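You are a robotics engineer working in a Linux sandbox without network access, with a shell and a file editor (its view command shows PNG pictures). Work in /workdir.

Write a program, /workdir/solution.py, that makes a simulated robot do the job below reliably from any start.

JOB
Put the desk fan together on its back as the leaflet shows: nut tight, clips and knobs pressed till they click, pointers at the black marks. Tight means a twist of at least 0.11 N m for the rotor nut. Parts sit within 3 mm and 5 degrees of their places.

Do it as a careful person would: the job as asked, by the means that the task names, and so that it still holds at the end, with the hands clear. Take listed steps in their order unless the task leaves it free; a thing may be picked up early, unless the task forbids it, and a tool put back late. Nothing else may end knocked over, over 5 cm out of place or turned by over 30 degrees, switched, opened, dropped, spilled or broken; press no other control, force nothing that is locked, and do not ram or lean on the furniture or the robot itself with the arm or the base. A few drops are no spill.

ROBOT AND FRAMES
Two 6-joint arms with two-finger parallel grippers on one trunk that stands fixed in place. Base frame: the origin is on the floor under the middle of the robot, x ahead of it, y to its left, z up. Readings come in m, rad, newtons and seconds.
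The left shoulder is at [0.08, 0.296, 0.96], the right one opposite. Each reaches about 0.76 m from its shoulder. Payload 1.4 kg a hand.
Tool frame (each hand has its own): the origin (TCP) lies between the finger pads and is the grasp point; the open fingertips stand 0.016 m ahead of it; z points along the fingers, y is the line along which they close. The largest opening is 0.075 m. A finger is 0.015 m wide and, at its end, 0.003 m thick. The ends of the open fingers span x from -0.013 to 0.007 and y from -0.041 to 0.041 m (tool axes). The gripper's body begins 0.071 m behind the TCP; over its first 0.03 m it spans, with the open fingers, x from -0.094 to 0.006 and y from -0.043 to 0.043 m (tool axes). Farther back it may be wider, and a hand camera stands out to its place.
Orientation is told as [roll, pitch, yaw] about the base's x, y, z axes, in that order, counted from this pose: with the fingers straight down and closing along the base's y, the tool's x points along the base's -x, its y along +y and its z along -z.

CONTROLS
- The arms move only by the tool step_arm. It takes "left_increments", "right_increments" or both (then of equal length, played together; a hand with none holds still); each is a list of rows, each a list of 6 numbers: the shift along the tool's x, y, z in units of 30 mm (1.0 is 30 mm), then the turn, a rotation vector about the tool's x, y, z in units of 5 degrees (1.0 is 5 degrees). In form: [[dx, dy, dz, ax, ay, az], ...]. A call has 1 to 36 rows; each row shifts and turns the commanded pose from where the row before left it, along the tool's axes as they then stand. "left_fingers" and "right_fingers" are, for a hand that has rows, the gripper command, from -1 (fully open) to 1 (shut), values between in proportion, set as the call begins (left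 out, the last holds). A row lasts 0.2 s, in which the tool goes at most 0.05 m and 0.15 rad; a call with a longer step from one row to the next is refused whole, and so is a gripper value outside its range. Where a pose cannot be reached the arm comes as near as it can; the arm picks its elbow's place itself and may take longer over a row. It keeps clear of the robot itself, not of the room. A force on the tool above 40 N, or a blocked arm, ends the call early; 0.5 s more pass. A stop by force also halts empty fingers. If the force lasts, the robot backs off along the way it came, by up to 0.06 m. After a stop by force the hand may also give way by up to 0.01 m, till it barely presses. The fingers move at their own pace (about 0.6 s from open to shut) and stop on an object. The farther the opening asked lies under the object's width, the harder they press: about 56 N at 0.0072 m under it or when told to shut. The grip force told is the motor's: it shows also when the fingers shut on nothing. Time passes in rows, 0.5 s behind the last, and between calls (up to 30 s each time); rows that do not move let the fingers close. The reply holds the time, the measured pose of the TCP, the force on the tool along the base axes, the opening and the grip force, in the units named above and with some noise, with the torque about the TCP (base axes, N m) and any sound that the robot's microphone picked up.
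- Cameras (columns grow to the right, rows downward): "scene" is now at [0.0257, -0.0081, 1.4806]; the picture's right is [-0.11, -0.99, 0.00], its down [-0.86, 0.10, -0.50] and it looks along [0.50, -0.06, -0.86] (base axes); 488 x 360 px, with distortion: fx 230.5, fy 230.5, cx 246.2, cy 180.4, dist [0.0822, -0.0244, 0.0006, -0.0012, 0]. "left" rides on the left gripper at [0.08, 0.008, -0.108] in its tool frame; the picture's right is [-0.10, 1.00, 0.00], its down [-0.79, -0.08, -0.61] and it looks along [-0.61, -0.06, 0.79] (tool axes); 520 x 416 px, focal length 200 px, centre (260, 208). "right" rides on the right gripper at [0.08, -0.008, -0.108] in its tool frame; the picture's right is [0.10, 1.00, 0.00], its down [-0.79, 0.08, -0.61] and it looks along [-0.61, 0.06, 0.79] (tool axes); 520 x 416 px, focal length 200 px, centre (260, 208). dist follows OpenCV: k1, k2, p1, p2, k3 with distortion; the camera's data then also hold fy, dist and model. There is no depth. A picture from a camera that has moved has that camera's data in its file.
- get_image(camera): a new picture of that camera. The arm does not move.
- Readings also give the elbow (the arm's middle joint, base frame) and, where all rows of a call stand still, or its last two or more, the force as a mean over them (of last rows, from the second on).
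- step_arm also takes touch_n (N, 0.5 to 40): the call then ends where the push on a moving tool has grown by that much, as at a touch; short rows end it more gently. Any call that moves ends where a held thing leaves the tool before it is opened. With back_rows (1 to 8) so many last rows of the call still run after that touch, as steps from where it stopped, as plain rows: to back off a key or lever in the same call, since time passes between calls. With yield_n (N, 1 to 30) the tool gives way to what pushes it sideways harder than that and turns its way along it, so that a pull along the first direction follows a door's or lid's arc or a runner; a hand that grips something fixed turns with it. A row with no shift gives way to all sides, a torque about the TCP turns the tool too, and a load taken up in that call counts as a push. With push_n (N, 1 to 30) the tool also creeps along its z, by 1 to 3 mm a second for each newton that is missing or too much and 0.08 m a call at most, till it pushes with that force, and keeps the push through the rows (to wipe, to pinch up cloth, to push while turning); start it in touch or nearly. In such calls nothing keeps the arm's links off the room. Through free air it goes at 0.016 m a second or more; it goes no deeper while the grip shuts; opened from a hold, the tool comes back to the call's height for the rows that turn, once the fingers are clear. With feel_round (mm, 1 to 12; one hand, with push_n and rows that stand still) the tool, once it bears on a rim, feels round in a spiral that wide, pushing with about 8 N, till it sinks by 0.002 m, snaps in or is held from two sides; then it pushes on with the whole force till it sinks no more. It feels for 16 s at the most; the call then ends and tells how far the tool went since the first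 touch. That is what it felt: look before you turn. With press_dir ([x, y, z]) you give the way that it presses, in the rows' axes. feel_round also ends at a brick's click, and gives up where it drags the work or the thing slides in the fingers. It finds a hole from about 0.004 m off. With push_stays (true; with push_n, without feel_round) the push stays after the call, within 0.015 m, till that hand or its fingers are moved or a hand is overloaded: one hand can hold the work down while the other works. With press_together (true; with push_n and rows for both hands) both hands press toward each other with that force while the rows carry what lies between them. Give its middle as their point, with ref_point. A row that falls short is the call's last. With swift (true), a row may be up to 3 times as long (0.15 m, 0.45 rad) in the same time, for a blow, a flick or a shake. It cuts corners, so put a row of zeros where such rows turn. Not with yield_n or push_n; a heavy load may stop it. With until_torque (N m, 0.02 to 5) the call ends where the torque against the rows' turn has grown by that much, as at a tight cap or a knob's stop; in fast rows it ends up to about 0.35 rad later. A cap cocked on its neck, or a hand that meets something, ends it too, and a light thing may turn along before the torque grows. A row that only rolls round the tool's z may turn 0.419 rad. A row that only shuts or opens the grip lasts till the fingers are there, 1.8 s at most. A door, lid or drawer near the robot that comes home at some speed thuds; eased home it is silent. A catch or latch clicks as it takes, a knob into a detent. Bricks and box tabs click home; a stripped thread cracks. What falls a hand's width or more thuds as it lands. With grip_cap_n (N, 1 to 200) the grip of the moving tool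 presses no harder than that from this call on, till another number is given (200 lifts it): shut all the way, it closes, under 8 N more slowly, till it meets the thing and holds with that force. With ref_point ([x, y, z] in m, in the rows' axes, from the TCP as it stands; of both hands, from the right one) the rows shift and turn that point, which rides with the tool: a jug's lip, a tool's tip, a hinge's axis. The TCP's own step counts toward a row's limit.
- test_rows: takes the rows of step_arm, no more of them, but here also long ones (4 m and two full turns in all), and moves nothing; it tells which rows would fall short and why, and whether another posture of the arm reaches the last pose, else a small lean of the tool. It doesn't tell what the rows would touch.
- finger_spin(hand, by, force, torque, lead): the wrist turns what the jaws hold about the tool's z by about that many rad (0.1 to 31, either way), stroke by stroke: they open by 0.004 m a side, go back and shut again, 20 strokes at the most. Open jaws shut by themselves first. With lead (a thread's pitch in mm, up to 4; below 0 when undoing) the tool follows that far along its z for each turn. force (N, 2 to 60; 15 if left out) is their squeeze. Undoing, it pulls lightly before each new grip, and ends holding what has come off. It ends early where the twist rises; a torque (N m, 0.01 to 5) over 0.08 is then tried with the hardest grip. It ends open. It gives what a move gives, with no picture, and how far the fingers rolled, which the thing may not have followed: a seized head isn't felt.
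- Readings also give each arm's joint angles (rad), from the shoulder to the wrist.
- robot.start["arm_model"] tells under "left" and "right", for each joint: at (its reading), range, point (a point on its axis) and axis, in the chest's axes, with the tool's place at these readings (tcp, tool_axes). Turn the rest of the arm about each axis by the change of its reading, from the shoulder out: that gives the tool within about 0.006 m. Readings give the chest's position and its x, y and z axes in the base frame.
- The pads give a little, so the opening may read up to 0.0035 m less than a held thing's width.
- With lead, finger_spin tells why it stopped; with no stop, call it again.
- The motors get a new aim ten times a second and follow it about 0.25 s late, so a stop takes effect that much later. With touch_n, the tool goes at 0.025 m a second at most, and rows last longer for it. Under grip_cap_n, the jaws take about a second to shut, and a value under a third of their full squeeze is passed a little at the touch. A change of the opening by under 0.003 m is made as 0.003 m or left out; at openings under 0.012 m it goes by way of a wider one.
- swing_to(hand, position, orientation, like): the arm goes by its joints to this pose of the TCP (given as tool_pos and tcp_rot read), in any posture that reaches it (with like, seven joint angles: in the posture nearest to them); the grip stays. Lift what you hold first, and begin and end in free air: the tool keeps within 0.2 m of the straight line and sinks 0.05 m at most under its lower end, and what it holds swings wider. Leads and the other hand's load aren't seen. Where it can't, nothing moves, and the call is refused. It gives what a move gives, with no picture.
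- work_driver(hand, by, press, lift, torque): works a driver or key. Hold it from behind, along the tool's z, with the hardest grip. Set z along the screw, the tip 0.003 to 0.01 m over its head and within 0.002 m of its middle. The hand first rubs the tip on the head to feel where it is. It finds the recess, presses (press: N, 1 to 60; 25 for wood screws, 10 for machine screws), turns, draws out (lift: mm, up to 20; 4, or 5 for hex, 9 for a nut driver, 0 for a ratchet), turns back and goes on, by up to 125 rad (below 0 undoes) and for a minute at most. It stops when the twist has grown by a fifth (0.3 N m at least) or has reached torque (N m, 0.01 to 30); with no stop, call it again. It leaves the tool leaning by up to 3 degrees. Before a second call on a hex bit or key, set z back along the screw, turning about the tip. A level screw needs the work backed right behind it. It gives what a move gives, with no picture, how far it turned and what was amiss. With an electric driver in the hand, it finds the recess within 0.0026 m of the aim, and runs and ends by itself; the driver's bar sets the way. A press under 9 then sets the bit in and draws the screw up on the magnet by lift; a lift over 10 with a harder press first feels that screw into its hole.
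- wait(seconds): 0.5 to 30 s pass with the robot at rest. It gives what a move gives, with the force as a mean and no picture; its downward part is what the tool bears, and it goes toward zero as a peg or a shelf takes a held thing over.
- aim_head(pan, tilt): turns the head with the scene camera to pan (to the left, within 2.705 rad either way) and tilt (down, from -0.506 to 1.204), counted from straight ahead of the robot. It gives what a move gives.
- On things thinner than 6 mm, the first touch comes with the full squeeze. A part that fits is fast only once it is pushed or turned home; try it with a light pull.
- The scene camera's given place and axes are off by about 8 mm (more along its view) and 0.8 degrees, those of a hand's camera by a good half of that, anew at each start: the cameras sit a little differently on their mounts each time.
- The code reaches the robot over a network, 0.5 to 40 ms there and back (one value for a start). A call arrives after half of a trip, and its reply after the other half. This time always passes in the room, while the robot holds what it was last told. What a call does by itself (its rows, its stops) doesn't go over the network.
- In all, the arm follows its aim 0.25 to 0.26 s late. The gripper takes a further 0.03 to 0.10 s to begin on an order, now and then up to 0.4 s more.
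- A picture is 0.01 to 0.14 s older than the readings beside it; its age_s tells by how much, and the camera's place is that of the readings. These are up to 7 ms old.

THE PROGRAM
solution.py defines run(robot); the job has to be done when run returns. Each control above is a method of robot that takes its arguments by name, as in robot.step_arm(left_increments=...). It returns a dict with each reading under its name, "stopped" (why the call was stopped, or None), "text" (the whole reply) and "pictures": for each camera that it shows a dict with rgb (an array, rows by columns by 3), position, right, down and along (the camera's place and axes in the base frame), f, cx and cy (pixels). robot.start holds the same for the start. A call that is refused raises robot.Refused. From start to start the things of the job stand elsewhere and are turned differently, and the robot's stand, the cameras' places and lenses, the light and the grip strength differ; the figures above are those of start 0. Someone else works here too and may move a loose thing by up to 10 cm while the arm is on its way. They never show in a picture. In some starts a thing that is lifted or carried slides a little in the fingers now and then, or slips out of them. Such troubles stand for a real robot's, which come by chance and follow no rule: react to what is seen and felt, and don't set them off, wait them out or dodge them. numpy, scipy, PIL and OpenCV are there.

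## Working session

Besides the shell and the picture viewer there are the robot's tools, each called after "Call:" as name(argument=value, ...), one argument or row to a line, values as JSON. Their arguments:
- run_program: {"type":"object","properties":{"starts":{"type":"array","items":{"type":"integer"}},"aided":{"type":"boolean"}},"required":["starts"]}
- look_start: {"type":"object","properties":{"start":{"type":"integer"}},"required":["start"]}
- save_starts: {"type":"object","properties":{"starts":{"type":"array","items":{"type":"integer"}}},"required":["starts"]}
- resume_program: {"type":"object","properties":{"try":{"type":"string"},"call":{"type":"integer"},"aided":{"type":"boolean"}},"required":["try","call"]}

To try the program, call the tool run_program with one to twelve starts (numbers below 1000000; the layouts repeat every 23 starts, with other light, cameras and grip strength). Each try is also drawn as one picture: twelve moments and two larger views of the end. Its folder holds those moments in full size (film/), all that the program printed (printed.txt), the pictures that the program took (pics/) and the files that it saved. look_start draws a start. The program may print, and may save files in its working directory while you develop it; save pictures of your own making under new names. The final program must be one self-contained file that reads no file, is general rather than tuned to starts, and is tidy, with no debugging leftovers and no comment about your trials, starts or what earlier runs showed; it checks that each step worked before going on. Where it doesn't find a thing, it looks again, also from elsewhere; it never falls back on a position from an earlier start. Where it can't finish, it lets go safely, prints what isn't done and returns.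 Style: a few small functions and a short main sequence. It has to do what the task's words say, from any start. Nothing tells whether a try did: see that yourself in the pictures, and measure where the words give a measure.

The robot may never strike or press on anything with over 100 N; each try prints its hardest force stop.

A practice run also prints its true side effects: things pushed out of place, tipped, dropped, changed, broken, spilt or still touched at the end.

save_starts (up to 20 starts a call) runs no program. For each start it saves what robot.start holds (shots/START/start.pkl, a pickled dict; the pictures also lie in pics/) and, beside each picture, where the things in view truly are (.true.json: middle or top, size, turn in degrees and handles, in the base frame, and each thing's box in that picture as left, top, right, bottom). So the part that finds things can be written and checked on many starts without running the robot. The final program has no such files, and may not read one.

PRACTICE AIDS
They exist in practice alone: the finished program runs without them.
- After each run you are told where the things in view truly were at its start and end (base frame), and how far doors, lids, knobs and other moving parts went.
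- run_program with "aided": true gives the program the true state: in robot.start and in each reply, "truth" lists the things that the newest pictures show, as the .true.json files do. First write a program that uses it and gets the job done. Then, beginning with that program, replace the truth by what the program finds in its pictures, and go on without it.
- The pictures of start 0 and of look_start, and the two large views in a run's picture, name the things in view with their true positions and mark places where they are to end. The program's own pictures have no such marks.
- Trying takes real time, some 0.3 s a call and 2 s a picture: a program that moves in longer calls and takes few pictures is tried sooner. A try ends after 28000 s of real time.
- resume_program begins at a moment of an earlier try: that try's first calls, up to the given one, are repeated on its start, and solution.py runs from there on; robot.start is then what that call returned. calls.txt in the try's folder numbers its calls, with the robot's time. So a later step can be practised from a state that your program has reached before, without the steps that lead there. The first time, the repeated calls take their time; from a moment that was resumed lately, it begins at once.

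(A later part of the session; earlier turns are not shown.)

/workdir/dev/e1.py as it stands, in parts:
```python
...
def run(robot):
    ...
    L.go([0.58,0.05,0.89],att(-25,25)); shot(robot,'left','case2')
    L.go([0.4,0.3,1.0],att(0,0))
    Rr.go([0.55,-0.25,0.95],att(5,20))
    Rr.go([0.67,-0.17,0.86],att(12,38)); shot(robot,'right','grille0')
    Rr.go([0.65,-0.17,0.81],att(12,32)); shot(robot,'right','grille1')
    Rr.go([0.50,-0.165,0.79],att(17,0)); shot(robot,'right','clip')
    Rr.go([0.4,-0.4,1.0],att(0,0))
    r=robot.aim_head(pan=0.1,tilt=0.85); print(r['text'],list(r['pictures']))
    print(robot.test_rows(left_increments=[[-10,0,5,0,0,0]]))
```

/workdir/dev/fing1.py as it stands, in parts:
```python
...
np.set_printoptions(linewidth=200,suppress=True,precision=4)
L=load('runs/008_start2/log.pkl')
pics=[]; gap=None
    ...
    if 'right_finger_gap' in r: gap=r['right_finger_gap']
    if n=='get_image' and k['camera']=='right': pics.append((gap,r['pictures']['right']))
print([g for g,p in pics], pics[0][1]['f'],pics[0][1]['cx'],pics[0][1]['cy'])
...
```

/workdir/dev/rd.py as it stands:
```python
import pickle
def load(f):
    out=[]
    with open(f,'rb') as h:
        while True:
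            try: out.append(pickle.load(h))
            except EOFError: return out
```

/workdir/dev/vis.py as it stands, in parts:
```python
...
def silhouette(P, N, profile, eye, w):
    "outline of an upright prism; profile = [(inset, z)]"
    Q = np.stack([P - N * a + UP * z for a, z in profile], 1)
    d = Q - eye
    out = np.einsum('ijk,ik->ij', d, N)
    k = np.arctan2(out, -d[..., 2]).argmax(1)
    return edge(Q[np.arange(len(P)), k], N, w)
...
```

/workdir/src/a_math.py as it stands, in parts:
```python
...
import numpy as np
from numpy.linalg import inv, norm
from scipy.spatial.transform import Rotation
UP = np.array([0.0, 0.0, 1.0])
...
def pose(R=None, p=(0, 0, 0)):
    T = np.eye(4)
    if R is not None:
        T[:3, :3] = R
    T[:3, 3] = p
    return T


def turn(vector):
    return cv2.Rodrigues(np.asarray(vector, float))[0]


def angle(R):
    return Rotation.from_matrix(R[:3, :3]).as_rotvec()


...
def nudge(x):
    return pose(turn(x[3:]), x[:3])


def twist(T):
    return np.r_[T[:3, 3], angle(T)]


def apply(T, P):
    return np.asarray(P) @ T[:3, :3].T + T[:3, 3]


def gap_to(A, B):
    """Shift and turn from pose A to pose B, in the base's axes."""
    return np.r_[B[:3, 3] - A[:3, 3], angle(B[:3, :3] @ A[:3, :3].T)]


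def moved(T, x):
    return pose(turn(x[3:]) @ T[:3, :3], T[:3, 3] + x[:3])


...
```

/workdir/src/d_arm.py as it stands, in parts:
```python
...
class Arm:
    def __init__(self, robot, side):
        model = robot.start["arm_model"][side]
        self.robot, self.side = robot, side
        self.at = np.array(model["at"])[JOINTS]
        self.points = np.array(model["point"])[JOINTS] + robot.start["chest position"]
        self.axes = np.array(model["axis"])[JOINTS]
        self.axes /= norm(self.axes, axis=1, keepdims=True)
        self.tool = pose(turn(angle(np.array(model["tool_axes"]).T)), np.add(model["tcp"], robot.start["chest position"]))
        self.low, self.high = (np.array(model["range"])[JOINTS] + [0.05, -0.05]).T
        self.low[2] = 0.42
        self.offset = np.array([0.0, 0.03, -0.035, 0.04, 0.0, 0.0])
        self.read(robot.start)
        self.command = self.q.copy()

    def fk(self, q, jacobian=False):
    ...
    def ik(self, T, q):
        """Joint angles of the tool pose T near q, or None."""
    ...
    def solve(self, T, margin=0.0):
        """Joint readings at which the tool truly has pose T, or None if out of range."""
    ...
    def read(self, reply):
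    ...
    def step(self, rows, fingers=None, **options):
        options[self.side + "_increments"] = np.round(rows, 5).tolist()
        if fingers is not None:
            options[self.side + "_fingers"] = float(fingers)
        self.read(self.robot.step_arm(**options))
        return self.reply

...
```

View /workdir/v/a.png

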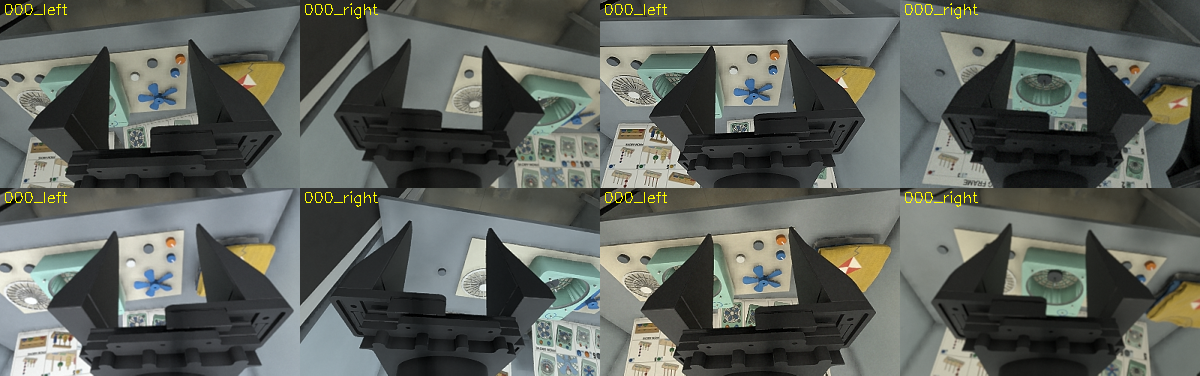

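```bash
cd /workdir && cat > src/b_vision.py <<'E'


LIGHT = np.array([0.3, 0.4, 0.3])
MINT = np.array([-0.7, 1.0, -0.3])
BLUE = np.array([-0.9, -0.1, 0.7])
ORANGE = np.array([0.8, -0.3, -0.8])


def chroma(image):
    """Red against green, blue against green and brightness, all as logarithms."""
    a = np.log(cv2.GaussianBlur(image, (0, 0), 1.0).clip(1))
    return a[..., 0] - a[..., 1], a[..., 2] - a[..., 1], a[..., 1]


def white_balance(image):
    """Gains that bring the grey table, the beige board and the mint case to their colours."""
    u, v, y = chroma(image)
    lit = y > np.log(55)
    count = np.histogram2d(u[lit], v[lit], 140, [[-0.7, 0.7]] * 2)[0].astype(np.float32)
    count = np.log(cv2.GaussianBlur(count, (0, 0), 2.0) + 0.5)
    score = count + np.roll(count, (-9, 19), (0, 1)) + np.roll(count, (28, 13), (0, 1))
    i, j = np.unravel_index(score.argmax(), score.shape)
    return np.exp([0.695 - i / 100, 0, 0.695 - j / 100]).astype(np.float32)


def lookup(image, pixels):
    grid = pixels.reshape(len(pixels), -1, 2).clip(-1e4, 1e4).astype(np.float32)
    return cv2.remap(image, grid, None, cv2.INTER_LINEAR).reshape(pixels.shape[:-1] + image.shape[2:])


class View:
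    """A picture with its lens, the camera's pose and a mask of what isn't hidden."""

    def __init__(self, picture, gains=1.0):
        self.image = picture["rgb"].astype(np.float32) * gains
        self.focal = np.array([picture["f"], picture.get("fy", picture["f"])])
        self.centre = np.array([picture["cx"], picture["cy"]]) - 0.5
        self.dist = picture.get("dist", np.zeros(5))
        axes = np.array([picture["right"], picture["down"], picture["along"]]).T
        self.pose = pose(turn(angle(axes)), picture["position"])
        self.free = np.ones(self.image.shape[:2], np.float32)

    def project(self, X):
        x = X[..., :2] / np.maximum(X[..., 2:], 1e-3)
        r = (x * x).sum(-1, keepdims=True).clip(0, 2.5)
        return x * (1 + self.dist[0] * r + self.dist[1] * r * r) * self.focal + self.centre

    def pixels(self, P):
        return self.project(apply(inv(self.pose), P))

    def hide(self, X):
        cv2.fillPoly(self.free, [self.project(X).clip(-2000, 2000).round().astype(np.int32)], 0.0)


def edges(points, outward, colour, along=None, line=False):
    """Rows of point, outward direction, tangent, colour inside less outside, and thin line or step."""
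    n = len(points)
    along = np.cross(UP, outward) if along is None else along
    return np.hstack([np.broadcast_to(a, (n, np.shape(a)[-1])) for a in (points, outward, along, colour, [line])])


def circle(centre, radius, n):
    a = (np.arange(n) + 0.5) * 2 * np.pi / n
    outward = np.c_[np.cos(a), np.sin(a), 0 * a]
    return np.asarray(centre) + radius * outward, outward


def silhouette(points, outward, profile, eye, colour):
    """The outline of an upright prism whose side is given as (inset, height) pairs."""
    options = np.stack([points - outward * inset + UP * z for inset, z in profile], 1)
    sight = options - eye
    outermost = np.arctan2(np.einsum("ijk,ik->ij", sight, outward), -sight[..., 2]).argmax(1)
    return edges(options[np.arange(len(points)), outermost], outward, colour)


def cylinder(centre, radius, bottom, top, eye, colour, n=32, m=4):
    """The outline of an upright cylinder."""
    points, outward = circle((*centre, 0), radius, n)
    found = [silhouette(points, outward, [(0, bottom), (0, top)], eye, colour)]
    sight = eye[:2] - centre
    for side in (1, -1):
        a = np.arctan2(sight[1], sight[0]) + side * np.arccos(min(radius / norm(sight), 0.99))
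        out = np.array([np.cos(a), np.sin(a), 0])
        heights = bottom + (top - bottom) * (np.arange(m) + 0.5) / m
        found.append(edges(np.r_[centre, 0] + radius * out + np.outer(heights, UP), out, colour, UP))
    return np.vstack(found)


def normals(view, X, outward, along):
    pixel = view.project(X)
    t = view.project(X + 1e-4 * along) - pixel
    t /= norm(t, axis=1, keepdims=True) + 1e-12
    n = np.c_[t[:, 1], -t[:, 0]]
    out = view.project(X + 1e-4 * outward) - pixel
    return pixel, t, n * np.where((n * out).sum(1) < 0, -1, 1)[:, None]


def trace(view, T, E, reach):
    """Seek each edge of E across its expected place: pixel, normal, contrast and whether it is in view."""
    X = apply(T, E[:, :3])
    pixel, t, n = normals(view, X, E[:, 3:6] @ T[:3, :3].T, E[:, 6:9] @ T[:3, :3].T)
    steps = np.arange(-reach - 3, reach + 3.01, 0.5)
    across = pixel[:, None] + steps[:, None] * n[:, None]
    colours = sum(lookup(view.image, across + k * t[:, None]) for k in (-1, 0, 1)) / 3
    windows = sliding_window_view(np.einsum("ijk,ik->ij", colours, E[:, 9:12]), 13, axis=1)
    x = np.arange(-6, 7) / 2
    step = -x * np.exp(-x * x / 1.6)
    line = np.exp(-x * x / 2.4) * (1 - x * x / 1.2)
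    line -= line.mean()
    response = np.where(E[:, 12:] > 0, windows @ line / line.clip(0).sum(), windows @ step / step.clip(0).sum())
    clear = sliding_window_view(lookup(view.free, across)[:, 3:-3], 7, axis=1).min(2) > 0.99
    steps = steps[6:-6]
    k = (response * clear * np.exp(-0.5 * (steps / reach) ** 2)).argmax(1).clip(1, len(steps) - 2)
    i = np.arange(len(E))
    a, b, c = response[i, k - 1], response[i, k], response[i, k + 1]
    offset = steps[k] + 0.5 * ((a - c) / np.minimum(2 * (a - 2 * b + c), -1e-6)).clip(-1, 1)
    seen = (X[:, 2] > 0.02) & clear[:, len(steps) // 2]
    peak = seen & clear[i, k] & (b > 4) & (np.maximum(a, c) < 1.1 * b)
    return pixel + offset[:, None] * n, n, b * peak, seen


class Fit:
    """The pose of a thing in the camera's frame, from its edges and a guess with the given spread."""

    def __init__(self, view, guess, model, spread, reaches=(10, 6, 3, 2), start=None):
        T = guess if start is None else start
        prior = inv(spread) if np.ndim(spread) == 2 else np.diag(np.asarray(spread, float) ** -2)
        for reach in reaches:
            E = model(inv(T)[:3, 3])
            pixel, n, contrast, seen = trace(view, T, E, reach)
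            for k in range(5):
                X = apply(T, E[:, :3])
                miss = ((view.project(X) - pixel) * n).sum(1)
                depth = X[:, 2:].clip(0.02)
                g = np.c_[n * view.focal, -(n * view.focal * X[:, :2]).sum(1, keepdims=True) / depth] / depth @ T[:3, :3]
                J = np.c_[g, np.cross(E[:, :3], g)]
                scale = max(0.5, reach / 2 * 0.65 ** k)
                weight = (np.minimum(contrast / 12, 1) / (1 + (miss / scale) ** 2) / max(scale, 0.7)) ** 2
                self.information = J.T @ (J * weight[:, None])
                pull = J.T @ (weight * miss) + prior @ twist(inv(guess) @ T)
                T = T @ nudge(-np.linalg.solve(self.information + prior, pull))
        self.pose = T
        self.hit = (contrast > 0) & (np.abs(miss) < 0.8)
        self.count = self.hit.sum()
        self.share = self.count / max(seen.sum(), 1)
E
sed -i 's/^from numpy.linalg import inv, norm/from numpy.lib.stride_tricks import sliding_window_view\nfrom numpy.linalg import inv, norm/' src/a_math.py
cat > dev/env.py <<'E'
import sys,glob,pickle,time,json,os
sys.path.insert(0,'/workdir/dev')
from rd import load
for _f in sorted(glob.glob('/workdir/src/*.py')): exec(compile(open(_f).read(),_f,'exec'))
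np.set_printoptions(linewidth=200,suppress=True,precision=4)
def draw(view,T,E,S=2,im=None,hit=None,col=(0,0,255)):
    if im is None: im=cv2.resize((view.image*(0.6+0.4*view.free[...,None])).clip(0,255).astype(np.uint8)[:,:,::-1],None,fx=S,fy=S,interpolation=cv2.INTER_CUBIC)
    X=apply(T,E[:,:3])
    for i,p in enumerate(view.project(X)):
        if X[i,2]>0.02 and np.abs(p).max()<2000:
            x,y=np.round((p+0.5)*S-0.5).astype(int).tolist()
            cv2.rectangle(im,(x,y),(x+(S>2),y+(S>2)),col if hit is None or hit[i] else (0,255,255),-1)
    return im
def grid(ims,cols,out='/workdir/v/a.png'):
    H=max(i.shape[0] for i in ims);W=max(i.shape[1] for i in ims)
    ims=[cv2.copyMakeBorder(np.ascontiguousarray(i),0,H-i.shape[0],0,W-i.shape[1],0) for i in ims]
    while len(ims)%cols: ims.append(np.zeros_like(ims[0]))
    cv2.imwrite(out,np.vstack([np.hstack(ims[i:i+cols]) for i in range(0,len(ims),cols)]))
def mm(x): return np.r_[np.asarray(x)[:3]*1000,np.degrees(np.asarray(x)[3:])].round(1)
E
cat > dev/fing2.py <<'E'
exec(open('/workdir/dev/env.py').read())
MOUNT = {'left': pose(turn([-0.4966, -0.5478, 1.6014]), (0.08, 0.008, -0.108)), 'right': pose(turn([-0.5337, -0.4842, 1.4154]), (0.08, -0.008, -0.108))}
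BACK=np.array([[6,2.2,10],[6,3,7],[6,4.1,.8],[6,5.1,-6],[6,6.7,-14],[6,8.9,-22],[6,12,-29],[6,15.2,-37],[6,20.4,-50],[6,24.8,-61]])/1e3
FRONT=np.array([[3,0,10],[-2,0,10],[-7,0,6.5],[-13,0,-1],[-22.5,0,-11],[-31,.5,-19.5],[-41,1.3,-31.5]])/1e3
def model(gap,tipz=0.0105):
    E=[]
    for s in(1,-1):
        for C,out in((BACK,1),(FRONT,-1)):
            C=(C+[0,gap/2,0])*[1,s,1]
            for t in(1/6,.5,5/6): E.append(edges(C[:-1]*(1-t)+C[1:]*t,[0,s*out,0],-LIGHT,np.diff(C,axis=0)/norm(np.diff(C,axis=0),axis=1,keepdims=True)))
        E.append(edges(np.array([[0.005,s*(gap/2+0.001),tipz]]*6),UP,-LIGHT,[0,1,0]))
    return np.vstack(E)
ims=[];X=[];M=[]
for s in range(20):
    st=pickle.load(open(f'shots/{s}/start.pkl','rb'))
    for h in('left','right'):
        v=View(st['pictures'][h]); v.image=np.minimum(v.image,0.55*np.percentile(v.image[100:250],75))
        E=model(0.075); f=Fit(v,inv(MOUNT[h]),lambda e:E,[.005]*3+[.012]*3,(20,14,8,4,2))
        x=gap_to(MOUNT[h],inv(f.pose)); X.append(x); print(s,h,mm(x),f.count,f.share.round(2))
        pix,n,c,seen=trace(v,f.pose,E,3); M.append(np.where(c>8,((pix-v.project(apply(f.pose,E[:,:3])))*n).sum(1),np.nan))
        if s in(1,7): v=View(st['pictures'][h]); ims.append(draw(v,f.pose,E,3,hit=f.hit)[450:930,300:1250])
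print(mm(np.mean(X,0)),mm(np.std(X,0)))
M=np.nanmedian(M,0).reshape(2,-1); print(M[:,:27].reshape(2,3,9).transpose(0,2,1).reshape(2,-1).round(1)); print(M[:,27:45].reshape(2,3,6).transpose(0,2,1).reshape(2,-1).round(1),M[:,45])
grid(ims[:2],2)
E
python dev/fing2.py
```

```text
0 left [-2.6 -2.3 -1.2 -0.   0.9  0.2] 84 0.82
0 right [ 0.8  2.6 -6.3  0.1  0.8 -0.1] 89 0.87
1 left [-3.1  1.6  0.3 -0.1  0.6  0.1] 98 0.96
1 right [  2.8   2.8 -11.5   0.3   1.4  -0.1] 88 0.86
2 left [ 0.9  1.7 -0.3  0.1  0.6  0.2] 97 0.95
2 right [-0.5  0.4  1.2  0.1  0.6 -0.6] 99 0.97
3 left [-8.8 -1.9 -1.8  0.1  0.7  0.2] 85 0.83
3 right [-4.7 -3.4  0.4 -0.1  1.1  0.1] 75 0.74
4 left [  3.9   0.4 -11.3   0.1   0.5   0.2] 100 0.98
4 right [  4.   -1.6 -10.4   0.2   0.6   0.1] 82 0.8
5 left [-4.3  3.1 -3.1 -0.1  0.5  0.2] 98 0.96
5 right [ 1.1 -3.7 -8.9 -0.2  1.1 -0.2] 90 0.88
6 left [ 0.2  4.7 -7.9 -0.3  0.5  0.3] 99 0.97
6 right [-3.4  0.9 -2.6 -0.1  0.6 -0. ] 95 0.93
7 left [-3.7 -7.1 -2.5 -0.3  0.5 -0.1] 92 0.9
7 right [ -3.4   0.5 -10.2   0.3   0.5  -0.2] 100 0.98
8 left [-4.1 -4.1 -4.7  0.2  0.5  0.1] 100 0.98
8 right [ 4.  -4.3 -6.6 -0.3  0.7  0.3] 94 0.92
9 left [-6.9 -2.7 -7.5 -0.   0.5  0.2] 99 0.97
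9 right [-0.5 -5.1 -1.1 -0.   0.7 -0.3] 95 0.93
10 left [ 0.6 -1.3 -7.1 -0.2  0.7  0. ] 93 0.91
10 right [-4.7  4.3 -4.7 -0.4  0.5 -0.1] 75 0.74
11 left [-1.6  5.  -1.9 -0.2  0.5  0.3] 87 0.85
11 right [-2.6  2.2 -6.3 -0.1  0.1  0.1] 99 0.97
12 left [-0.2 -0.8 -5.4 -0.3  0.4 -0.1] 101 0.99
12 right [-2.4  0.4 -8.7 -0.1  1.2  0.2] 73 0.72
13 left [-3.2  1.4 -5.1  0.2  0.9 -0. ] 92 0.9
13 right [-0.9  3.9 -5.  -0.   1.2  0. ] 87 0.85
14 left [-7.2  4.3 -1.1 -0.2  0.6  0.1] 82 0.8
14 right [-10.6   3.9  -1.1   0.2   0.8  -0.3] 85 0.83
15 left [-4.3 -0.9  2.9 -0.   0.7 -0.1] 99 0.97
15 right [-4.  -1.3  0.2  0.   0.9 -0.3] 89 0.87
16 left [ -4.7  -0.5 -10.1   0.1   0.7  -0.1] 87 0.85
16 right [  2.   -0.6 -14.8   0.4   0.9  -0.4] 86 0.84
17 left [-7.7  1.1  1.   0.1  0.7  0.5] 100 0.98
17 right [-7.2  2.5 -4.5 -0.2  0.6  0.1] 82 0.8
18 left [  4.4  -3.2 -13.5  -0.1   0.2   0.2] 97 0.95
18 right [-4.9  8.5 -2.5  0.3  0.5 -0.1] 95 0.93
19 left [ 4.5  5.  -3.3 -0.   0.5  0.6] 91 0.89
19 right [-3.3  0.1 -1.3 -0.4  1.2  0.2] 81 0.79
[-2.2  0.4 -4.7 -0.   0.7  0. ] [3.8 3.3 4.3 0.2 0.3 0.2]
[[-0.2 -0.1 -0.1 -0.2 -0.3 -0.3 -0.2 -0.2 -0.1 -0.1 -0.2 -0.3 -0.5 -0.4 -0.1  0.1  0.  -0.  -0.  -0.   0.  -0.   0.1  0.2  0.2 -0.  -0.3]
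 [-0.1 -0.  -0.1 -0.2 -0.2 -0.2 -0.2 -0.1 -0.  -0.  -0.2 -0.2 -0.4 -0.3 -0.   0.2  0.1  0.  -0.1 -0.  -0.   0.   0.1  0.2  0.2 -0.  -0.1]]
[[-0.3 -0.1 -0.2 -0.1  0.   0.   0.   0.   0.1  0.1  0.  -0.3 -0.4 -0.5 -0.6 -0.6 -0.4 -0.3]
 [-0.3 -0.1 -0.1  0.   0.1  0.  -0.   0.1  0.2  0.2  0.1 -0.3 -0.4 -0.5 -0.5 -0.5 -0.4 -0.3]] [0.5065 0.4523]
```

View /workdir/v/a.png

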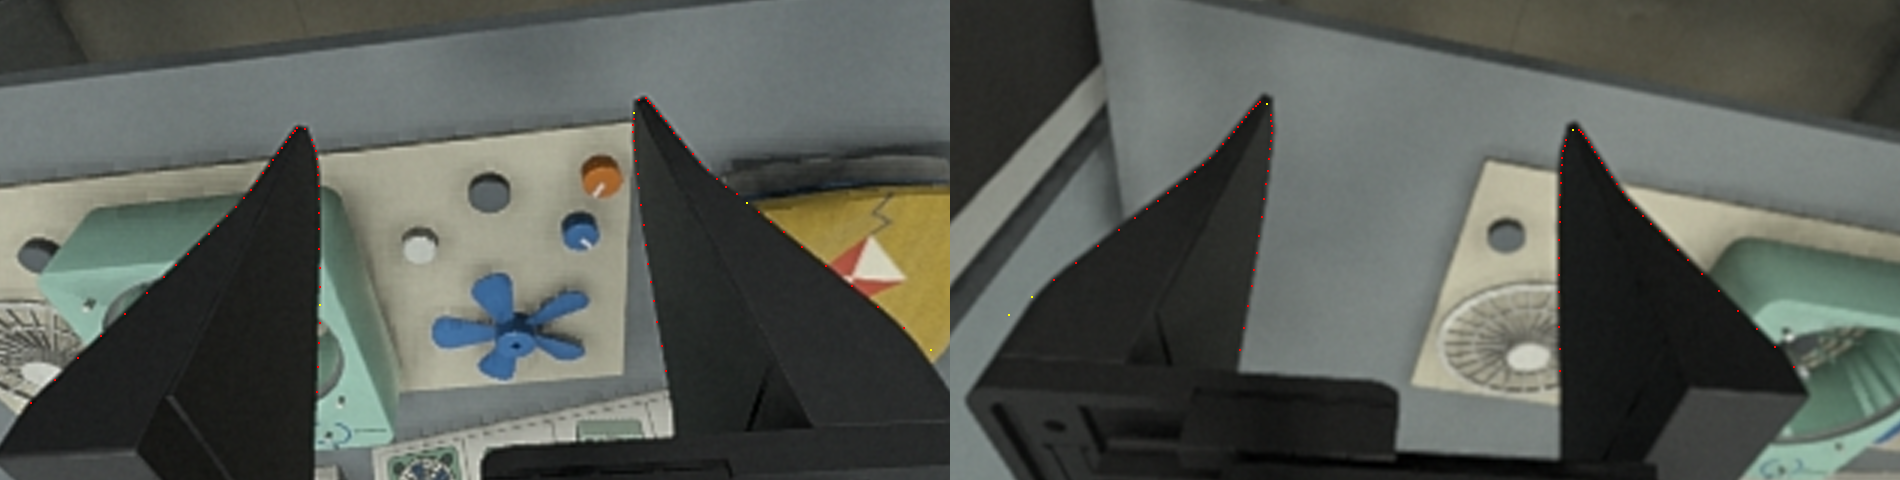

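```bash
cd /workdir && cat > dev/fing3.py <<'E'
exec(open('/workdir/dev/fing2.py').read().split('ims=[]')[0])
C=MOUNT['left']@inv(moved(MOUNT['left'],np.r_[-.0022,0,-.0047-.0008,0,np.radians(.7),0]))
print((apply(C,BACK)*1000).round(1)); print((apply(C,FRONT)*1000).round(1)); print(apply(C,[0.005,0,0.0109]))
E
python dev/fing3.py; ls runs/003_start0 runs/003_start0/pics | tr '\n' ' '
```

```text
[[  6.7   2.2  14.6]
 [  6.7   3.   11.6]
 [  6.8   4.1   5.4]
 [  6.9   5.1  -1.4]
 [  7.    6.7  -9.4]
 [  7.1   8.9 -17.4]
 [  7.2  12.  -24.4]
 [  7.3  15.2 -32.4]
 [  7.4  20.4 -45.4]
 [  7.6  24.8 -56.4]]
[[  3.7   0.   14.6]
 [ -1.3   0.   14.5]
 [ -6.3   0.   11. ]
 [-12.2  -0.    3.4]
 [-21.5  -0.   -6.7]
 [-29.9   0.5 -15.3]
 [-39.8   1.3 -27.5]]
[0.0057 0.     0.0155]
runs/003_start0: calls.txt case0.pkl case0.png case1.pkl case1.png case2.pkl case2.png clip.pkl clip.png film film.png grille0.pkl grille0.png grille1.pkl grille1.png knobs0.pkl knobs0.png knobs1.pkl knobs1.png lf0.pkl lf0.png lf1.pkl lf1.png lf2.pkl lf2.png lf3.pkl lf3.png lf4.pkl lf4.png nut.pkl nut.png pics printed.txt rotor0.pkl rotor0.png rotor1.pkl rotor1.png solution.py  runs/003_start0/pics: 000_left.json 000_left.png 000_right.json 000_right.png 000_scene.json 000_scene.png 010_left.json 010_left.png 012_left.json 012_left.png 015_left.json 015_left.png 017_left.json 017_left.png 019_left.json 019_left.png 021_left.json 021_left.png 024_left.json 024_left.png 026_left.json 026_left.png 028_left.json 028_left.png 032_left.json 032_left.png 035_left.json 035_left.png 037_left.json 037_left.png 040_left.json 040_left.png 045_right.json 045_right.png 047_right.json 047_right.png 049_right.json 049_right.png 
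```

```bash
cd /workdir && python - <<'E'
import cv2,numpy as np
ims=[]
for f in ['rotor0','rotor1','nut','knobs0','knobs1','clip','grille0','grille1']:
    im=cv2.imread(f'runs/003_start0/{f}.png')
    if im.shape[0]!=416: im=cv2.resize(im,(520,416),interpolation=cv2.INTER_AREA)
    im=im[40:290,110:410]; ims.append(cv2.resize(im,None,fx=1.5,fy=1.5,interpolation=cv2.INTER_CUBIC))
cv2.imwrite('v/a.png',np.vstack([np.hstack(ims[:4]),np.hstack(ims[4:])]))
E
```

```text
(no output)
```

View /workdir/v/a.png

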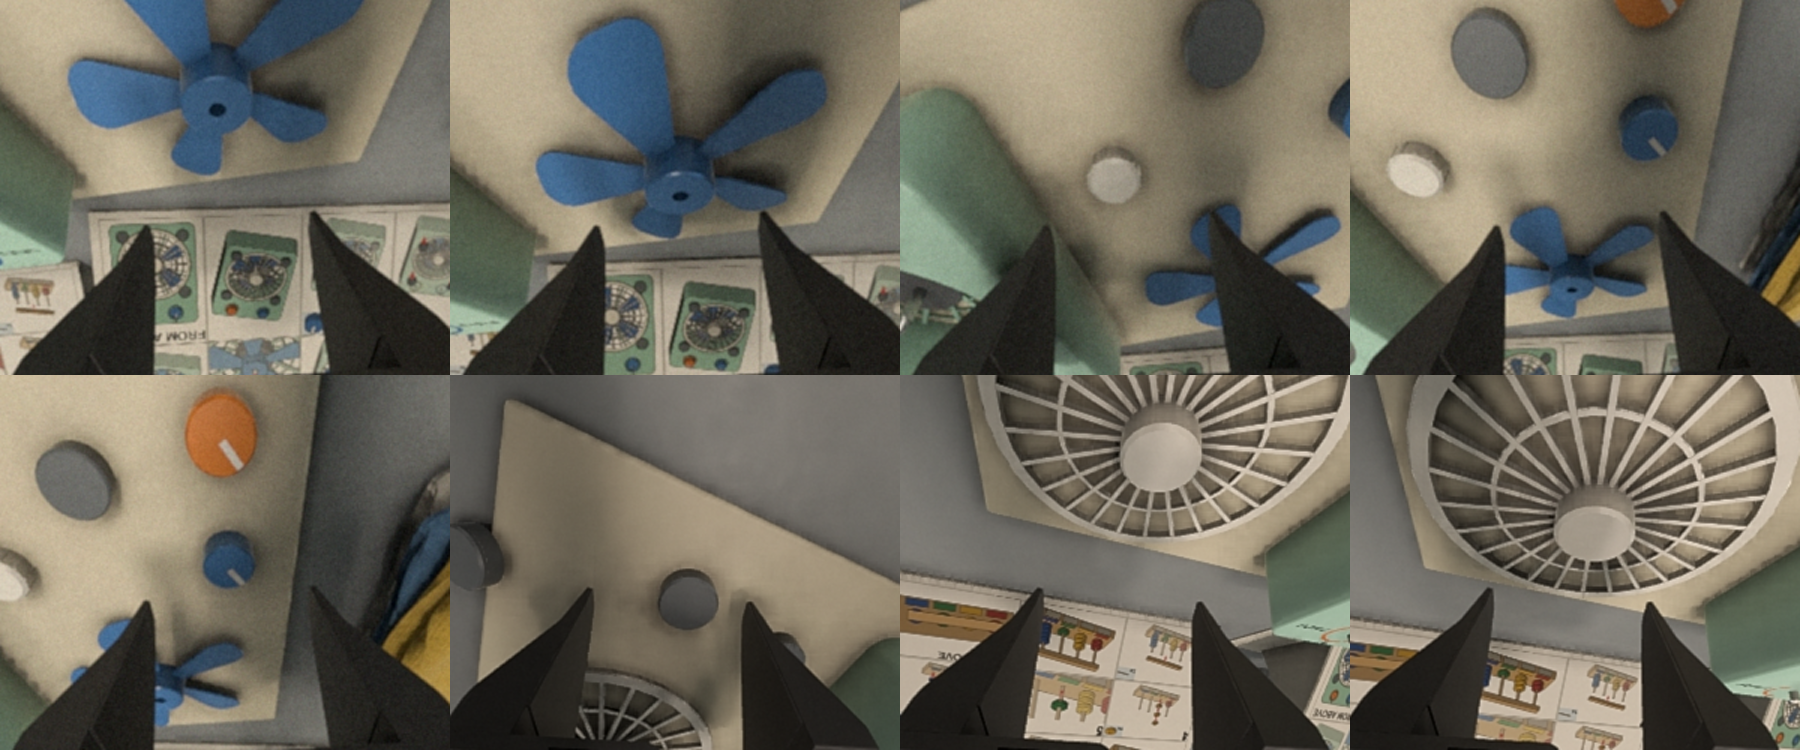

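```bash
cd /workdir && python - <<'E'
import json
t=json.load(open('shots/0/pics/000_scene.true.json'))
for x in (t if isinstance(t,list) else t.get('things',t)): print(x)
E
python - <<'E'
import json,glob
for s in range(20):
    T={}
    for f in glob.glob(f'/workdir/shots/{s}/pics/*.true.json'):
        t=json.load(open(f))
        for x in (t if isinstance(t,list) else t['things']):
            k=(x['name'],tuple(x.get('middle',x.get('top'))))
            T[k]=x
    c=[k[1] for k in T if 'case' in k[0]][0]
    print(s,'yc',c[1],' '.join(f"{k[0].split()[0][:2]+k[0].split()[-1][:1]}({k[1][0]:.3f},{k[1][1]-c[1]:.3f},{k[1][2]:.3f})" for k in sorted(T) if any(w in k[0] for w in('clip','knob'))))
E
```

```text
{'name': 'fan rotor', 'centre': [0.649, 0.261, 0.76], 'size': [0.142, 0.144, 0.024], 'yaw': -90.0, 'tilt': 0, 'foot_top_z': [0.748, 0.772], 'box': [142, 130, 178, 161]}
{'name': 'front grille', 'centre': [0.645, -0.17, 0.758], 'size': [0.174, 0.174, 0.02], 'yaw': -90.0, 'tilt': 0, 'foot_top_z': [0.748, 0.768], 'box': [247, 121, 289, 155]}
{'name': 'rotor nut', 'centre': [0.535, 0.2, 0.755], 'size': [0.028, 0.028, 0.014], 'yaw': 180.0, 'tilt': 0, 'foot_top_z': [0.748, 0.762], 'box': [170, 164, 179, 173]}
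{'name': 'grille clip', 'centre': [0.51, -0.1, 0.754], 'size': [0.031, 0.03, 0.012], 'yaw': 180.0, 'tilt': 0, 'foot_top_z': [0.748, 0.76], 'box': [252, 162, 259, 170]}
{'name': 'grille clip', 'centre': [0.495, -0.165, 0.754], 'size': [0.031, 0.03, 0.012], 'yaw': 180.0, 'tilt': 0, 'foot_top_z': [0.748, 0.76], 'box': [269, 164, 277, 173]}
{'name': 'grille clip', 'centre': [0.515, -0.271, 0.752], 'size': [0.031, 0.03, 0.012], 'yaw': 2.0, 'tilt': 25, 'foot_top_z': [0.74, 0.764], 'box': [296, 157, 304, 166]}
{'name': 'grille clip', 'centre': [0.49, 0.26, 0.754], 'size': [0.031, 0.03, 0.012], 'yaw': 180.0, 'tilt': 0, 'foot_top_z': [0.748, 0.76], 'box': [152, 176, 162, 184]}
{'name': 'speed knob', 'centre': [0.535, 0.325, 0.756], 'size': [0.028, 0.027, 0.016], 'yaw': -55.0, 'tilt': 0, 'foot_top_z': [0.748, 0.764]}
{'name': 'timer knob', 'centre': [0.475, 0.325, 0.756], 'size': [0.028, 0.027, 0.016], 'yaw': -55.0, 'tilt': 0, 'foot_top_z': [0.748, 0.764], 'box': [132, 182, 139, 190]}
{'name': 'room door lever', 'centre': [0.338, -0.634, 1.021], 'handles': [[0.308, -0.712, 1.022]], 'moves': 'turns', 'axis': [0.0, -1.0, 0.0], 'pivot': [0.378, -0.654, 1.02], 'now': -0.0, 'shut_open': [0.0, 40.0], 'box': [447, 133, 469, 162]}
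{'name': 'desk fan case', 'centre': [0.595, 0.05, 0.786], 'size': [0.2, 0.25, 0.076], 'yaw': -90.0, 'tilt': 0, 'foot_top_z': [0.748, 0.824], 'box': [184, 115, 243, 182]}
{'name': 'drying board', 'centre': [0.595, 0.05, 0.744], 'size': [0.63, 0.3, 0.008], 'yaw': -90.0, 'tilt': 0, 'foot_top_z': [0.74, 0.748], 'box': [124, 118, 302, 196]}
{'name': 'yellow t-shirt', 'centre': [0.593, 0.51, 0.792], 'corners': [[0.493, 0.423, 0.787], [0.694, 0.41, 0.783], [0.695, 0.601, 0.8], [0.5, 0.6, 0.799]], 'top_z': 0.814, 'own_corners': [[0.704, 0.535, 0.795], [0.701, 0.46, 0.789], [0.621, 0.443, 0.791], [0.624, 0.573, 0.792]], 'lies_open': 0.27, 'neck': [0.705, 0.512, 0.791], 'box': [40, 131, 87, 183]}Traceback (most recent call last):
  File "<stdin>", line 7, in <module>
TypeError: 'NoneType' object is not iterable
```

```bash
cd /workdir && cat >> dev/env.py <<'E'
def truth(s):
    T={}
    for f in glob.glob(f'/workdir/shots/{s}/pics/*.true.json'):
        t=json.load(open(f))
        for x in (t if isinstance(t,list) else t['things']):
            if 'centre' in x: T[(x['name'],tuple(x['centre']))]=x
    return list(T.values())
E
python - <<'E'
exec(open('/workdir/dev/env.py').read())
for s in range(20):
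    T=truth(s); c=[x for x in T if 'case' in x['name']][0]['centre']
    print(s,c[1],' '.join(f"{x['name'][0]}({x['centre'][0]:.3f},{x['centre'][1]-c[1]:.3f}"+(f",t{x['tilt']}" if x['tilt'] else '')+(f",y{x['yaw']:.0f}" if 'knob' in x['name'] else '')+')' for x in sorted(T,key=lambda x:(x['name'],-x['centre'][1])) if any(w in x['name'] for w in('clip','knob'))), [ (x['name'],x['centre']) for x in T if x['name'] in('fan rotor','front grille','rotor nut') and round(abs(x['centre'][1]-c[1]),3) not in (0.211,0.22,0.15)])
E
```

```text
0 0.05 g(0.490,0.210) g(0.510,-0.150) g(0.495,-0.215) g(0.515,-0.321,t25) s(0.535,0.275,y-55) t(0.475,0.275,y-55) []
1 -0.05 g(0.490,0.210) g(0.510,-0.150) g(0.495,-0.215) g(0.510,-0.280) s(0.535,0.275,y-55) t(0.483,0.291,y-122) []Traceback (most recent call last):
  File "<stdin>", line 3, in <module>
IndexError: list index out of range
```

```bash
cd /workdir && python - <<'E'
exec(open('/workdir/dev/env.py').read())
for s in range(20):
    T=truth(s); c=[x for x in T if 'case' in x['name'] or 'board' in x['name']]
    if not c: print(s,[x['name'] for x in T]); continue
    c=c[0]['centre']
    print(s,c[1],' '.join(f"{x['name'][0]}({x['centre'][0]:.3f},{x['centre'][1]-c[1]:.3f}"+(f",t{x['tilt']}" if x['tilt'] else '')+(f",y{x['yaw']:.0f}" if 'knob' in x['name'] else '')+')' for x in sorted(T,key=lambda x:(x['name'],-x['centre'][1])) if any(w in x['name'] for w in('clip','knob'))), [ (x['name'],x['centre']) for x in T if x['name'] in('fan rotor','front grille','rotor nut') and round(abs(x['centre'][1]-c[1]),3) not in (0.211,0.22,0.15)])
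E
```

```text
0 0.05 g(0.490,0.210) g(0.510,-0.150) g(0.495,-0.215) g(0.515,-0.321,t25) s(0.535,0.275,y-55) t(0.475,0.275,y-55) []
1 -0.05 g(0.490,0.210) g(0.510,-0.150) g(0.495,-0.215) g(0.510,-0.280) s(0.535,0.275,y-55) t(0.483,0.291,y-122) []
2 ['fan rotor', 'front grille', 'rotor nut', 'grille clip', 'grille clip', 'grille clip', 'grille clip', 'speed knob', 'timer knob', 'room door lever', 'yellow t-shirt', 'folded t-shirt', 'folded t-shirt']
3 0.05 g(0.490,0.210) g(0.510,-0.150) g(0.504,-0.304) g(0.520,-0.390) s(0.543,0.307,y-3) t(0.438,0.295,t28,y-91) []
4 -0.05 g(0.490,0.210) g(0.510,-0.150) g(0.495,-0.215) g(0.634,-0.378) s(0.535,0.275,y-55) t(0.475,0.275,y-55) []
5 ['fan rotor', 'front grille', 'rotor nut', 'grille clip', 'grille clip', 'grille clip', 'grille clip', 'speed knob', 'timer knob', 'room door lever', 'yellow t-shirt', 'folded t-shirt']
6 -0.05 g(0.490,0.210) g(0.510,-0.150) g(0.495,-0.215) g(0.687,-0.383) s(0.536,0.290,y-36) t(0.475,0.275,y-55) []
7 -0.05 g(0.490,0.210) g(0.510,-0.150) g(0.495,-0.215) g(0.615,-0.386) s(0.535,0.275,y-55) t(0.475,0.275,y-55) []
8 -0.05 g(0.490,0.210) g(0.510,-0.150) g(0.495,-0.215) g(0.576,-0.390) s(0.530,0.284,y91) t(0.475,0.275,y-55) []
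9 ['fan rotor', 'front grille', 'rotor nut', 'grille clip', 'grille clip', 'grille clip', 'grille clip', 'speed knob', 'timer knob', 'room door lever', 'yellow t-shirt']
10 ['fan rotor', 'front grille', 'rotor nut', 'grille clip', 'grille clip', 'grille clip', 'grille clip', 'speed knob', 'timer knob', 'room door lever', 'yellow t-shirt', 'folded t-shirt', 'folded t-shirt']
11 -0.05 g(0.490,0.210) g(0.510,-0.150) g(0.495,-0.215) g(0.567,-0.345) s(0.535,0.275,y-55) t(0.487,0.312,y-174) []
12 -0.05 g(0.490,0.210) g(0.510,-0.150) g(0.495,-0.215) g(0.535,-0.375) s(0.535,0.275,y-55) t(0.475,0.275,y-55) []
13 -0.1 g(0.490,0.210) g(0.510,-0.150) g(0.495,-0.215) g(0.505,-0.307) s(0.535,0.275,y-55) t(0.457,0.283,y-88) []
14 -0.05 g(0.490,0.210) g(0.510,-0.150) g(0.495,-0.215) g(0.472,-0.325,t20) s(0.535,0.275,y-55) t(0.475,0.275,y-55) []
15 0.05 g(0.490,0.210) g(0.510,-0.150) g(0.495,-0.215) g(0.547,-0.384) s(0.522,0.289,y-177) t(0.451,0.311,y177) []
16 -0.05 g(0.490,0.210) g(0.510,-0.150) g(0.495,-0.215) g(0.475,-0.314) s(0.535,0.275,y-55) t(0.475,0.275,y-55) []
17 -0.05 g(0.490,0.210) g(0.510,-0.150) g(0.495,-0.215) g(0.499,-0.368) s(0.535,0.275,y-55) t(0.468,0.314,y10) []
18 0.05 g(0.490,0.210) g(0.510,-0.150) g(0.519,-0.297) g(0.651,-0.387) s(0.545,0.311,y176) t(0.475,0.275,y-55) []
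19 -0.05 g(0.490,0.210) g(0.510,-0.150) g(0.495,-0.215) g(0.623,-0.363) s(0.545,0.290,y-19) t(0.475,0.275,y-55) []
```

```bash
cd /workdir && cat > dev/stiff.py <<'E'
exec(open('/workdir/dev/env.py').read())
L=load('runs/008_start2/log.pkl')
class R: start=L[0][2]
A=Arm(R,'left'); cmd=A.fk(A.q); D=[];Tq=[]; qc=A.q.copy(); still=[]
for n,k,r,t in L[1:]:
    if n!='step_arm' or 'left_increments' not in k: continue
    for row in k['left_increments']: cmd=cmd@nudge(np.array(row)*np.repeat([.03,np.radians(5)],3))
    A.read(r); qc=A.ik(cmd,A.q); J=A.fk(A.q,True)[1]
    D.append(qc-A.q); Tq.append(J.T@np.r_[A.force,A.moment]); still.append(not np.any(k['left_increments']))
D=np.array(D);Tq=np.array(Tq);still=np.array(still)
for j in range(6):
    for m in (still,~still):
        p=np.polyfit(D[m,j],Tq[m,j],1); print(j,p.round(2),'res',np.std(Tq[m,j]-np.polyval(p,D[m,j])).round(3),'range',D[m,j].min().round(4),D[m,j].max().round(4),end=' | ')
    print()
print(L[-5][2]['text'][:900])
E
python dev/stiff.py
```

```text
0 [-54.21   0.15] res 0.295 range -0.0052 0.0099 | 0 [-38.33   0.04] res 0.307 range -0.0069 0.0081 | 
1 [13.31  0.2 ] res 0.517 range -0.0222 0.0216 | 1 [19.39  0.26] res 0.777 range -0.0241 0.0292 | 
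2 [-73.97   0.25] res 0.919 range -0.0172 0.0147 | 2 [-93.86   0.07] res 1.267 range -0.037 0.0272 | 
3 [-6.83  0.16] res 0.938 range -0.0488 0.016 | 3 [28.36  0.24] res 1.278 range -0.0488 0.0319 | 
4 [-7.04 -0.02] res 0.108 range -0.0097 0.0413 | 4 [-3.91 -0.  ] res 0.095 range -0.0098 0.0413 | 
5 [-8.69  0.01] res 0.064 range -0.0292 0.0126 | 5 [-5.73 -0.  ] res 0.054 range -0.0292 0.0126 | 
taken
```

```bash
cd /workdir && cat >> dev/stiff.py <<'E'
i=0
for n,k,r,t in L[1:]:
    if n!='step_arm' or 'left_increments' not in k: continue
    if still[i] and (i%3==0 or i>130): print(i,(D[i]*1000).round(0),Tq[i].round(2),r['left_force'],r['left_moment'])
    i+=1
print([r['text'] for n,k,r,t in L if n=='step_arm'][-5])
print(A.points,A.axes)
E
python dev/stiff.py | tail -42
```

```text
129 [ 10. -18.  13. -32.  15. -12.] [ 0.07 -0.3  -0.41 -0.03 -0.35  0.21] [1.2, -1.2, 1.0] [-0.02, 0.51, 0.04]
131 [  8. -17.  15. -28.  11.  -4.] [-0.55 -0.21 -1.18 -0.76  0.01 -0.08] [4.3, -1.9, -0.3] [0.03, 0.38, -0.06]
133 [  6. -18.  15. -24.   9.  -4.] [-0.87 -0.05 -0.99 -0.66  0.11 -0.07] [4.3, -1.1, -0.6] [-0.01, 0.37, -0.05]
135 [ -5.   3.  -7. -13.   9. -29.] [ 0.88  0.82  1.23  0.91 -0.24  0.26] [-2.9, -0.2, -0.3] [0.28, 0.25, 0.01]
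137 [  8.  -5.   8. -38.  28.   3.] [-0.69 -0.49 -0.68 -0.2  -0.02 -0.05] [2.5, 0.2, 1.2] [-0.03, 0.39, -0.12]
139 [  4.  15.  -1. -49.  34.  -3.] [-0.1  -0.17  1.29  1.24 -0.29  0.21] [-3.5, 3.8, 2.4] [-0.14, 0.29, -0.05]
141 [  4.  16.  -6. -44.  36.  -6.] [ 0.02 -0.11  1.27  1.21 -0.36  0.19] [-3.5, 3.6, 2.2] [-0.15, 0.33, -0.07]
143 [  7.  15.  -6. -40.  41.  -4.] [-0.05  0.18  1.54  1.32 -0.32  0.21] [-3.8, 4.0, 1.6] [-0.17, 0.32, -0.01]
145 [  6.  16.  -7. -30.  41.  -7.] [ 0.16  0.26  1.69  1.44 -0.47  0.18] [-4.5, 4.3, 1.5] [-0.26, 0.36, -0.05]
146 [  6.  10.  -2. -18.  16.  -7.] [-0.37  0.22  1.06  0.88  0.04  0.  ] [-2.1, 3.2, 0.8] [-0.02, 0.1, -0.02]
t: 232.2
left_tool_pos: [0.4133, -0.0609, 0.8129]
left_tcp_rot: [-0.038, -0.45, -0.857]
left_force: [-3.9, 4.7, 1.2]
left_moment: [-0.13, 0.31, -0.1]
left_finger_gap: 0.0185
left_grasp_force: 53.0
left_joint angles: [0.778, 0.792, 0.0, 1.412, 0.49, 1.497, -0.07]
left_elbow: [0.2079, 0.154, 1.1451]
right_tool_pos: [0.3472, -0.3508, 1.0009]
right_tcp_rot: [-0.006, -0.211, 0.0]
right_force: [0.4, -0.1, -0.3]
right_moment: [-0.01, -0.05, -0.02]
right_finger_gap: 0.075
right_grasp_force: 0.0
right_joint angles: [-0.168, 0.049, 0.0, 1.677, 1.206, 1.539, -0.166]
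right_elbow: [0.0919, -0.3051, 1.224]
left joints allow a turn about the tool's z of: [1.92, -2.094]
chest position: [-0.0002, -0.0002, 0.9601]
chest axes: [[1.0, 0.0, 0.0], [0.0, 1.0, 0.0], [0.0, 0.0, 1.0]]
head pan, tilt: [0.229, 0.801]
[[0.0598 0.2998 0.9192]
 [0.0795 0.2964 0.9601]
 [0.0994 0.2931 1.2233]
 [0.348  0.251  1.232 ]
 [0.3873 0.2444 1.1582]
 [0.3487 0.2514 1.1227]] [[ 0.      0.     -1.    ]
 [ 0.1669  0.986   0.    ]
 [ 0.1669  0.986   0.    ]
 [ 0.1669  0.986   0.    ]
 [ 0.986  -0.1669  0.0059]
 [-0.008  -0.0121  0.9999]]
```

```bash
cd /workdir && cat > dev/stiff.py <<'E'
exec(open('/workdir/dev/env.py').read())
L=load(sys.argv[1])
class R: start=L[0][2]
A=Arm(R,'left'); cmd=A.fk(A.q); D=[];Tf=[];Tm=[]; qc=A.q.copy(); still=[];W=[];WD=[]
K=np.array([80,80,80,10,10,10.])
for n,k,r,t in L[1:]:
    if n!='step_arm' or 'left_increments' not in k: continue
    for row in k['left_increments']: cmd=cmd@nudge(np.array(row)*np.repeat([.03,np.radians(5)],3))
    A.read(r); qc=A.ik(cmd,A.q); J=A.fk(A.q,True)[1]
    D.append(qc-A.q); Tf.append(J[:3].T@A.force);Tm.append(J[3:].T@A.moment); still.append(not np.any(k['left_increments']))
    W.append(np.r_[A.force,A.moment]); WD.append(-np.linalg.solve(J.T,K*D[-1]))
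D,Tf,Tm,still,W,WD=map(np.array,(D,Tf,Tm,still,W,WD))
for j in range(6):
    X=np.c_[Tf[:,j],Tm[:,j],np.ones(len(D))]; p=np.linalg.lstsq(X,D[:,j]*K[j],rcond=None)[0]
    print(j,p.round(2),np.std(D[:,j]*K[j]).round(2),np.std(D[:,j]*K[j]-X@p).round(2))
for i in np.where(still)[0][::2]: print(W[i].round(2),WD[i].round(2))
E
python dev/stiff.py runs/008_start2/log.pkl
```

```text
0 [-0.3   1.73  0.1 ] 0.28 0.24
1 [ 0.57  0.69 -0.2 ] 1.21 1.13
2 [-0.25  1.02 -0.1 ] 0.73 0.59
3 [-0.   -0.94 -0.01] 0.14 0.1
4 [-0.12 -0.92  0.02] 0.1 0.06
5 [-0.36 -0.82 -0.01] 0.06 0.05
[-3.9   0.6  -2.2   0.04 -0.06  0.03] [-7.69  2.23 -4.5  -1.05 -1.86  1.22]
[-5.    2.4  -0.1  -0.04  0.01  0.  ] [-21.4   13.38  -5.25  -3.52  -5.38   0.1 ]
[ 2.3  -1.2   0.1   0.   -0.02  0.03] [10.3  -7.23  0.79  1.7   2.49  0.07]
[-4.    2.9   0.1  -0.03 -0.05 -0.03] [-2.63  2.91  0.99 -0.64 -0.59 -0.1 ]
[-2.2   0.7   0.5   0.    0.01 -0.03] [-10.01   7.76  -1.93  -1.89  -2.51  -0.13]
[ 3.5  -2.2   0.1   0.    0.02 -0.03] [ 16.8  -10.04   3.18   2.55   4.21  -0.15]
[ 4.1  -2.3   0.4  -0.04  0.02  0.  ] [ 2.03 -1.01 -0.19  0.23  0.46 -0.02]
[-2.9   1.2  -1.2   0.01 -0.01  0.01] [-2.26  1.53 -0.96 -0.42 -0.58 -0.04]
[-0.4   0.2  -0.4  -0.01  0.01  0.  ] [-0.32  0.56  0.32 -0.1  -0.02 -0.01]
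[-1.1   1.8  -0.4   0.02  0.    0.  ] [-5.54  4.11 -2.25 -1.05 -1.48 -0.05]
[ 1.2  -0.1  -0.7  -0.01 -0.01  0.  ] [-2.25  1.72 -0.89 -0.47 -0.58 -0.01]
[-7.    3.5  -0.9  -0.05 -0.04  0.  ] [ 0.97 -1.61  2.15  0.45  0.39  0.16]
[-3.1   1.8  -0.7   0.02 -0.04  0.06] [-21.47  12.89  -4.66  -3.31  -5.37   0.2 ]
[ 3.3  -3.1  -0.3   0.02  0.01  0.02] [ 9.29 -6.35  0.27  1.52  2.21  0.05]
[ 2.5  -2.2   0.1   0.01  0.    0.04] [12.18 -7.7   1.37  1.89  3.02  0.09]
[ 1.7  -0.8  -1.9  -0.03  0.01 -0.03] [11.59 -6.63  0.72  1.64  2.84 -0.05]
[-1.6   1.2   2.7   0.28  0.45 -0.11] [-2.25  1.44  2.87 -0.16 -0.27  0.15]
[ 4.3  -1.9  -0.3   0.03  0.38 -0.06] [11.95 -5.95  0.3   1.75  2.99 -0.8 ]
[-2.9  -0.2  -0.3   0.28  0.25  0.01] [-4.23  0.86 -0.07 -0.38 -0.73  0.5 ]
[-3.5   3.8   2.4  -0.14  0.29 -0.05] [-1.86  3.02  3.53 -0.39  0.14 -0.13]
[-3.8   4.    1.6  -0.17  0.32 -0.01] [-3.46  5.46  2.56 -1.09 -0.25 -0.09]
[-2.1   3.2   0.8  -0.02  0.1  -0.02] [-1.93  3.29  1.47 -0.65 -0.18 -0.02]
```

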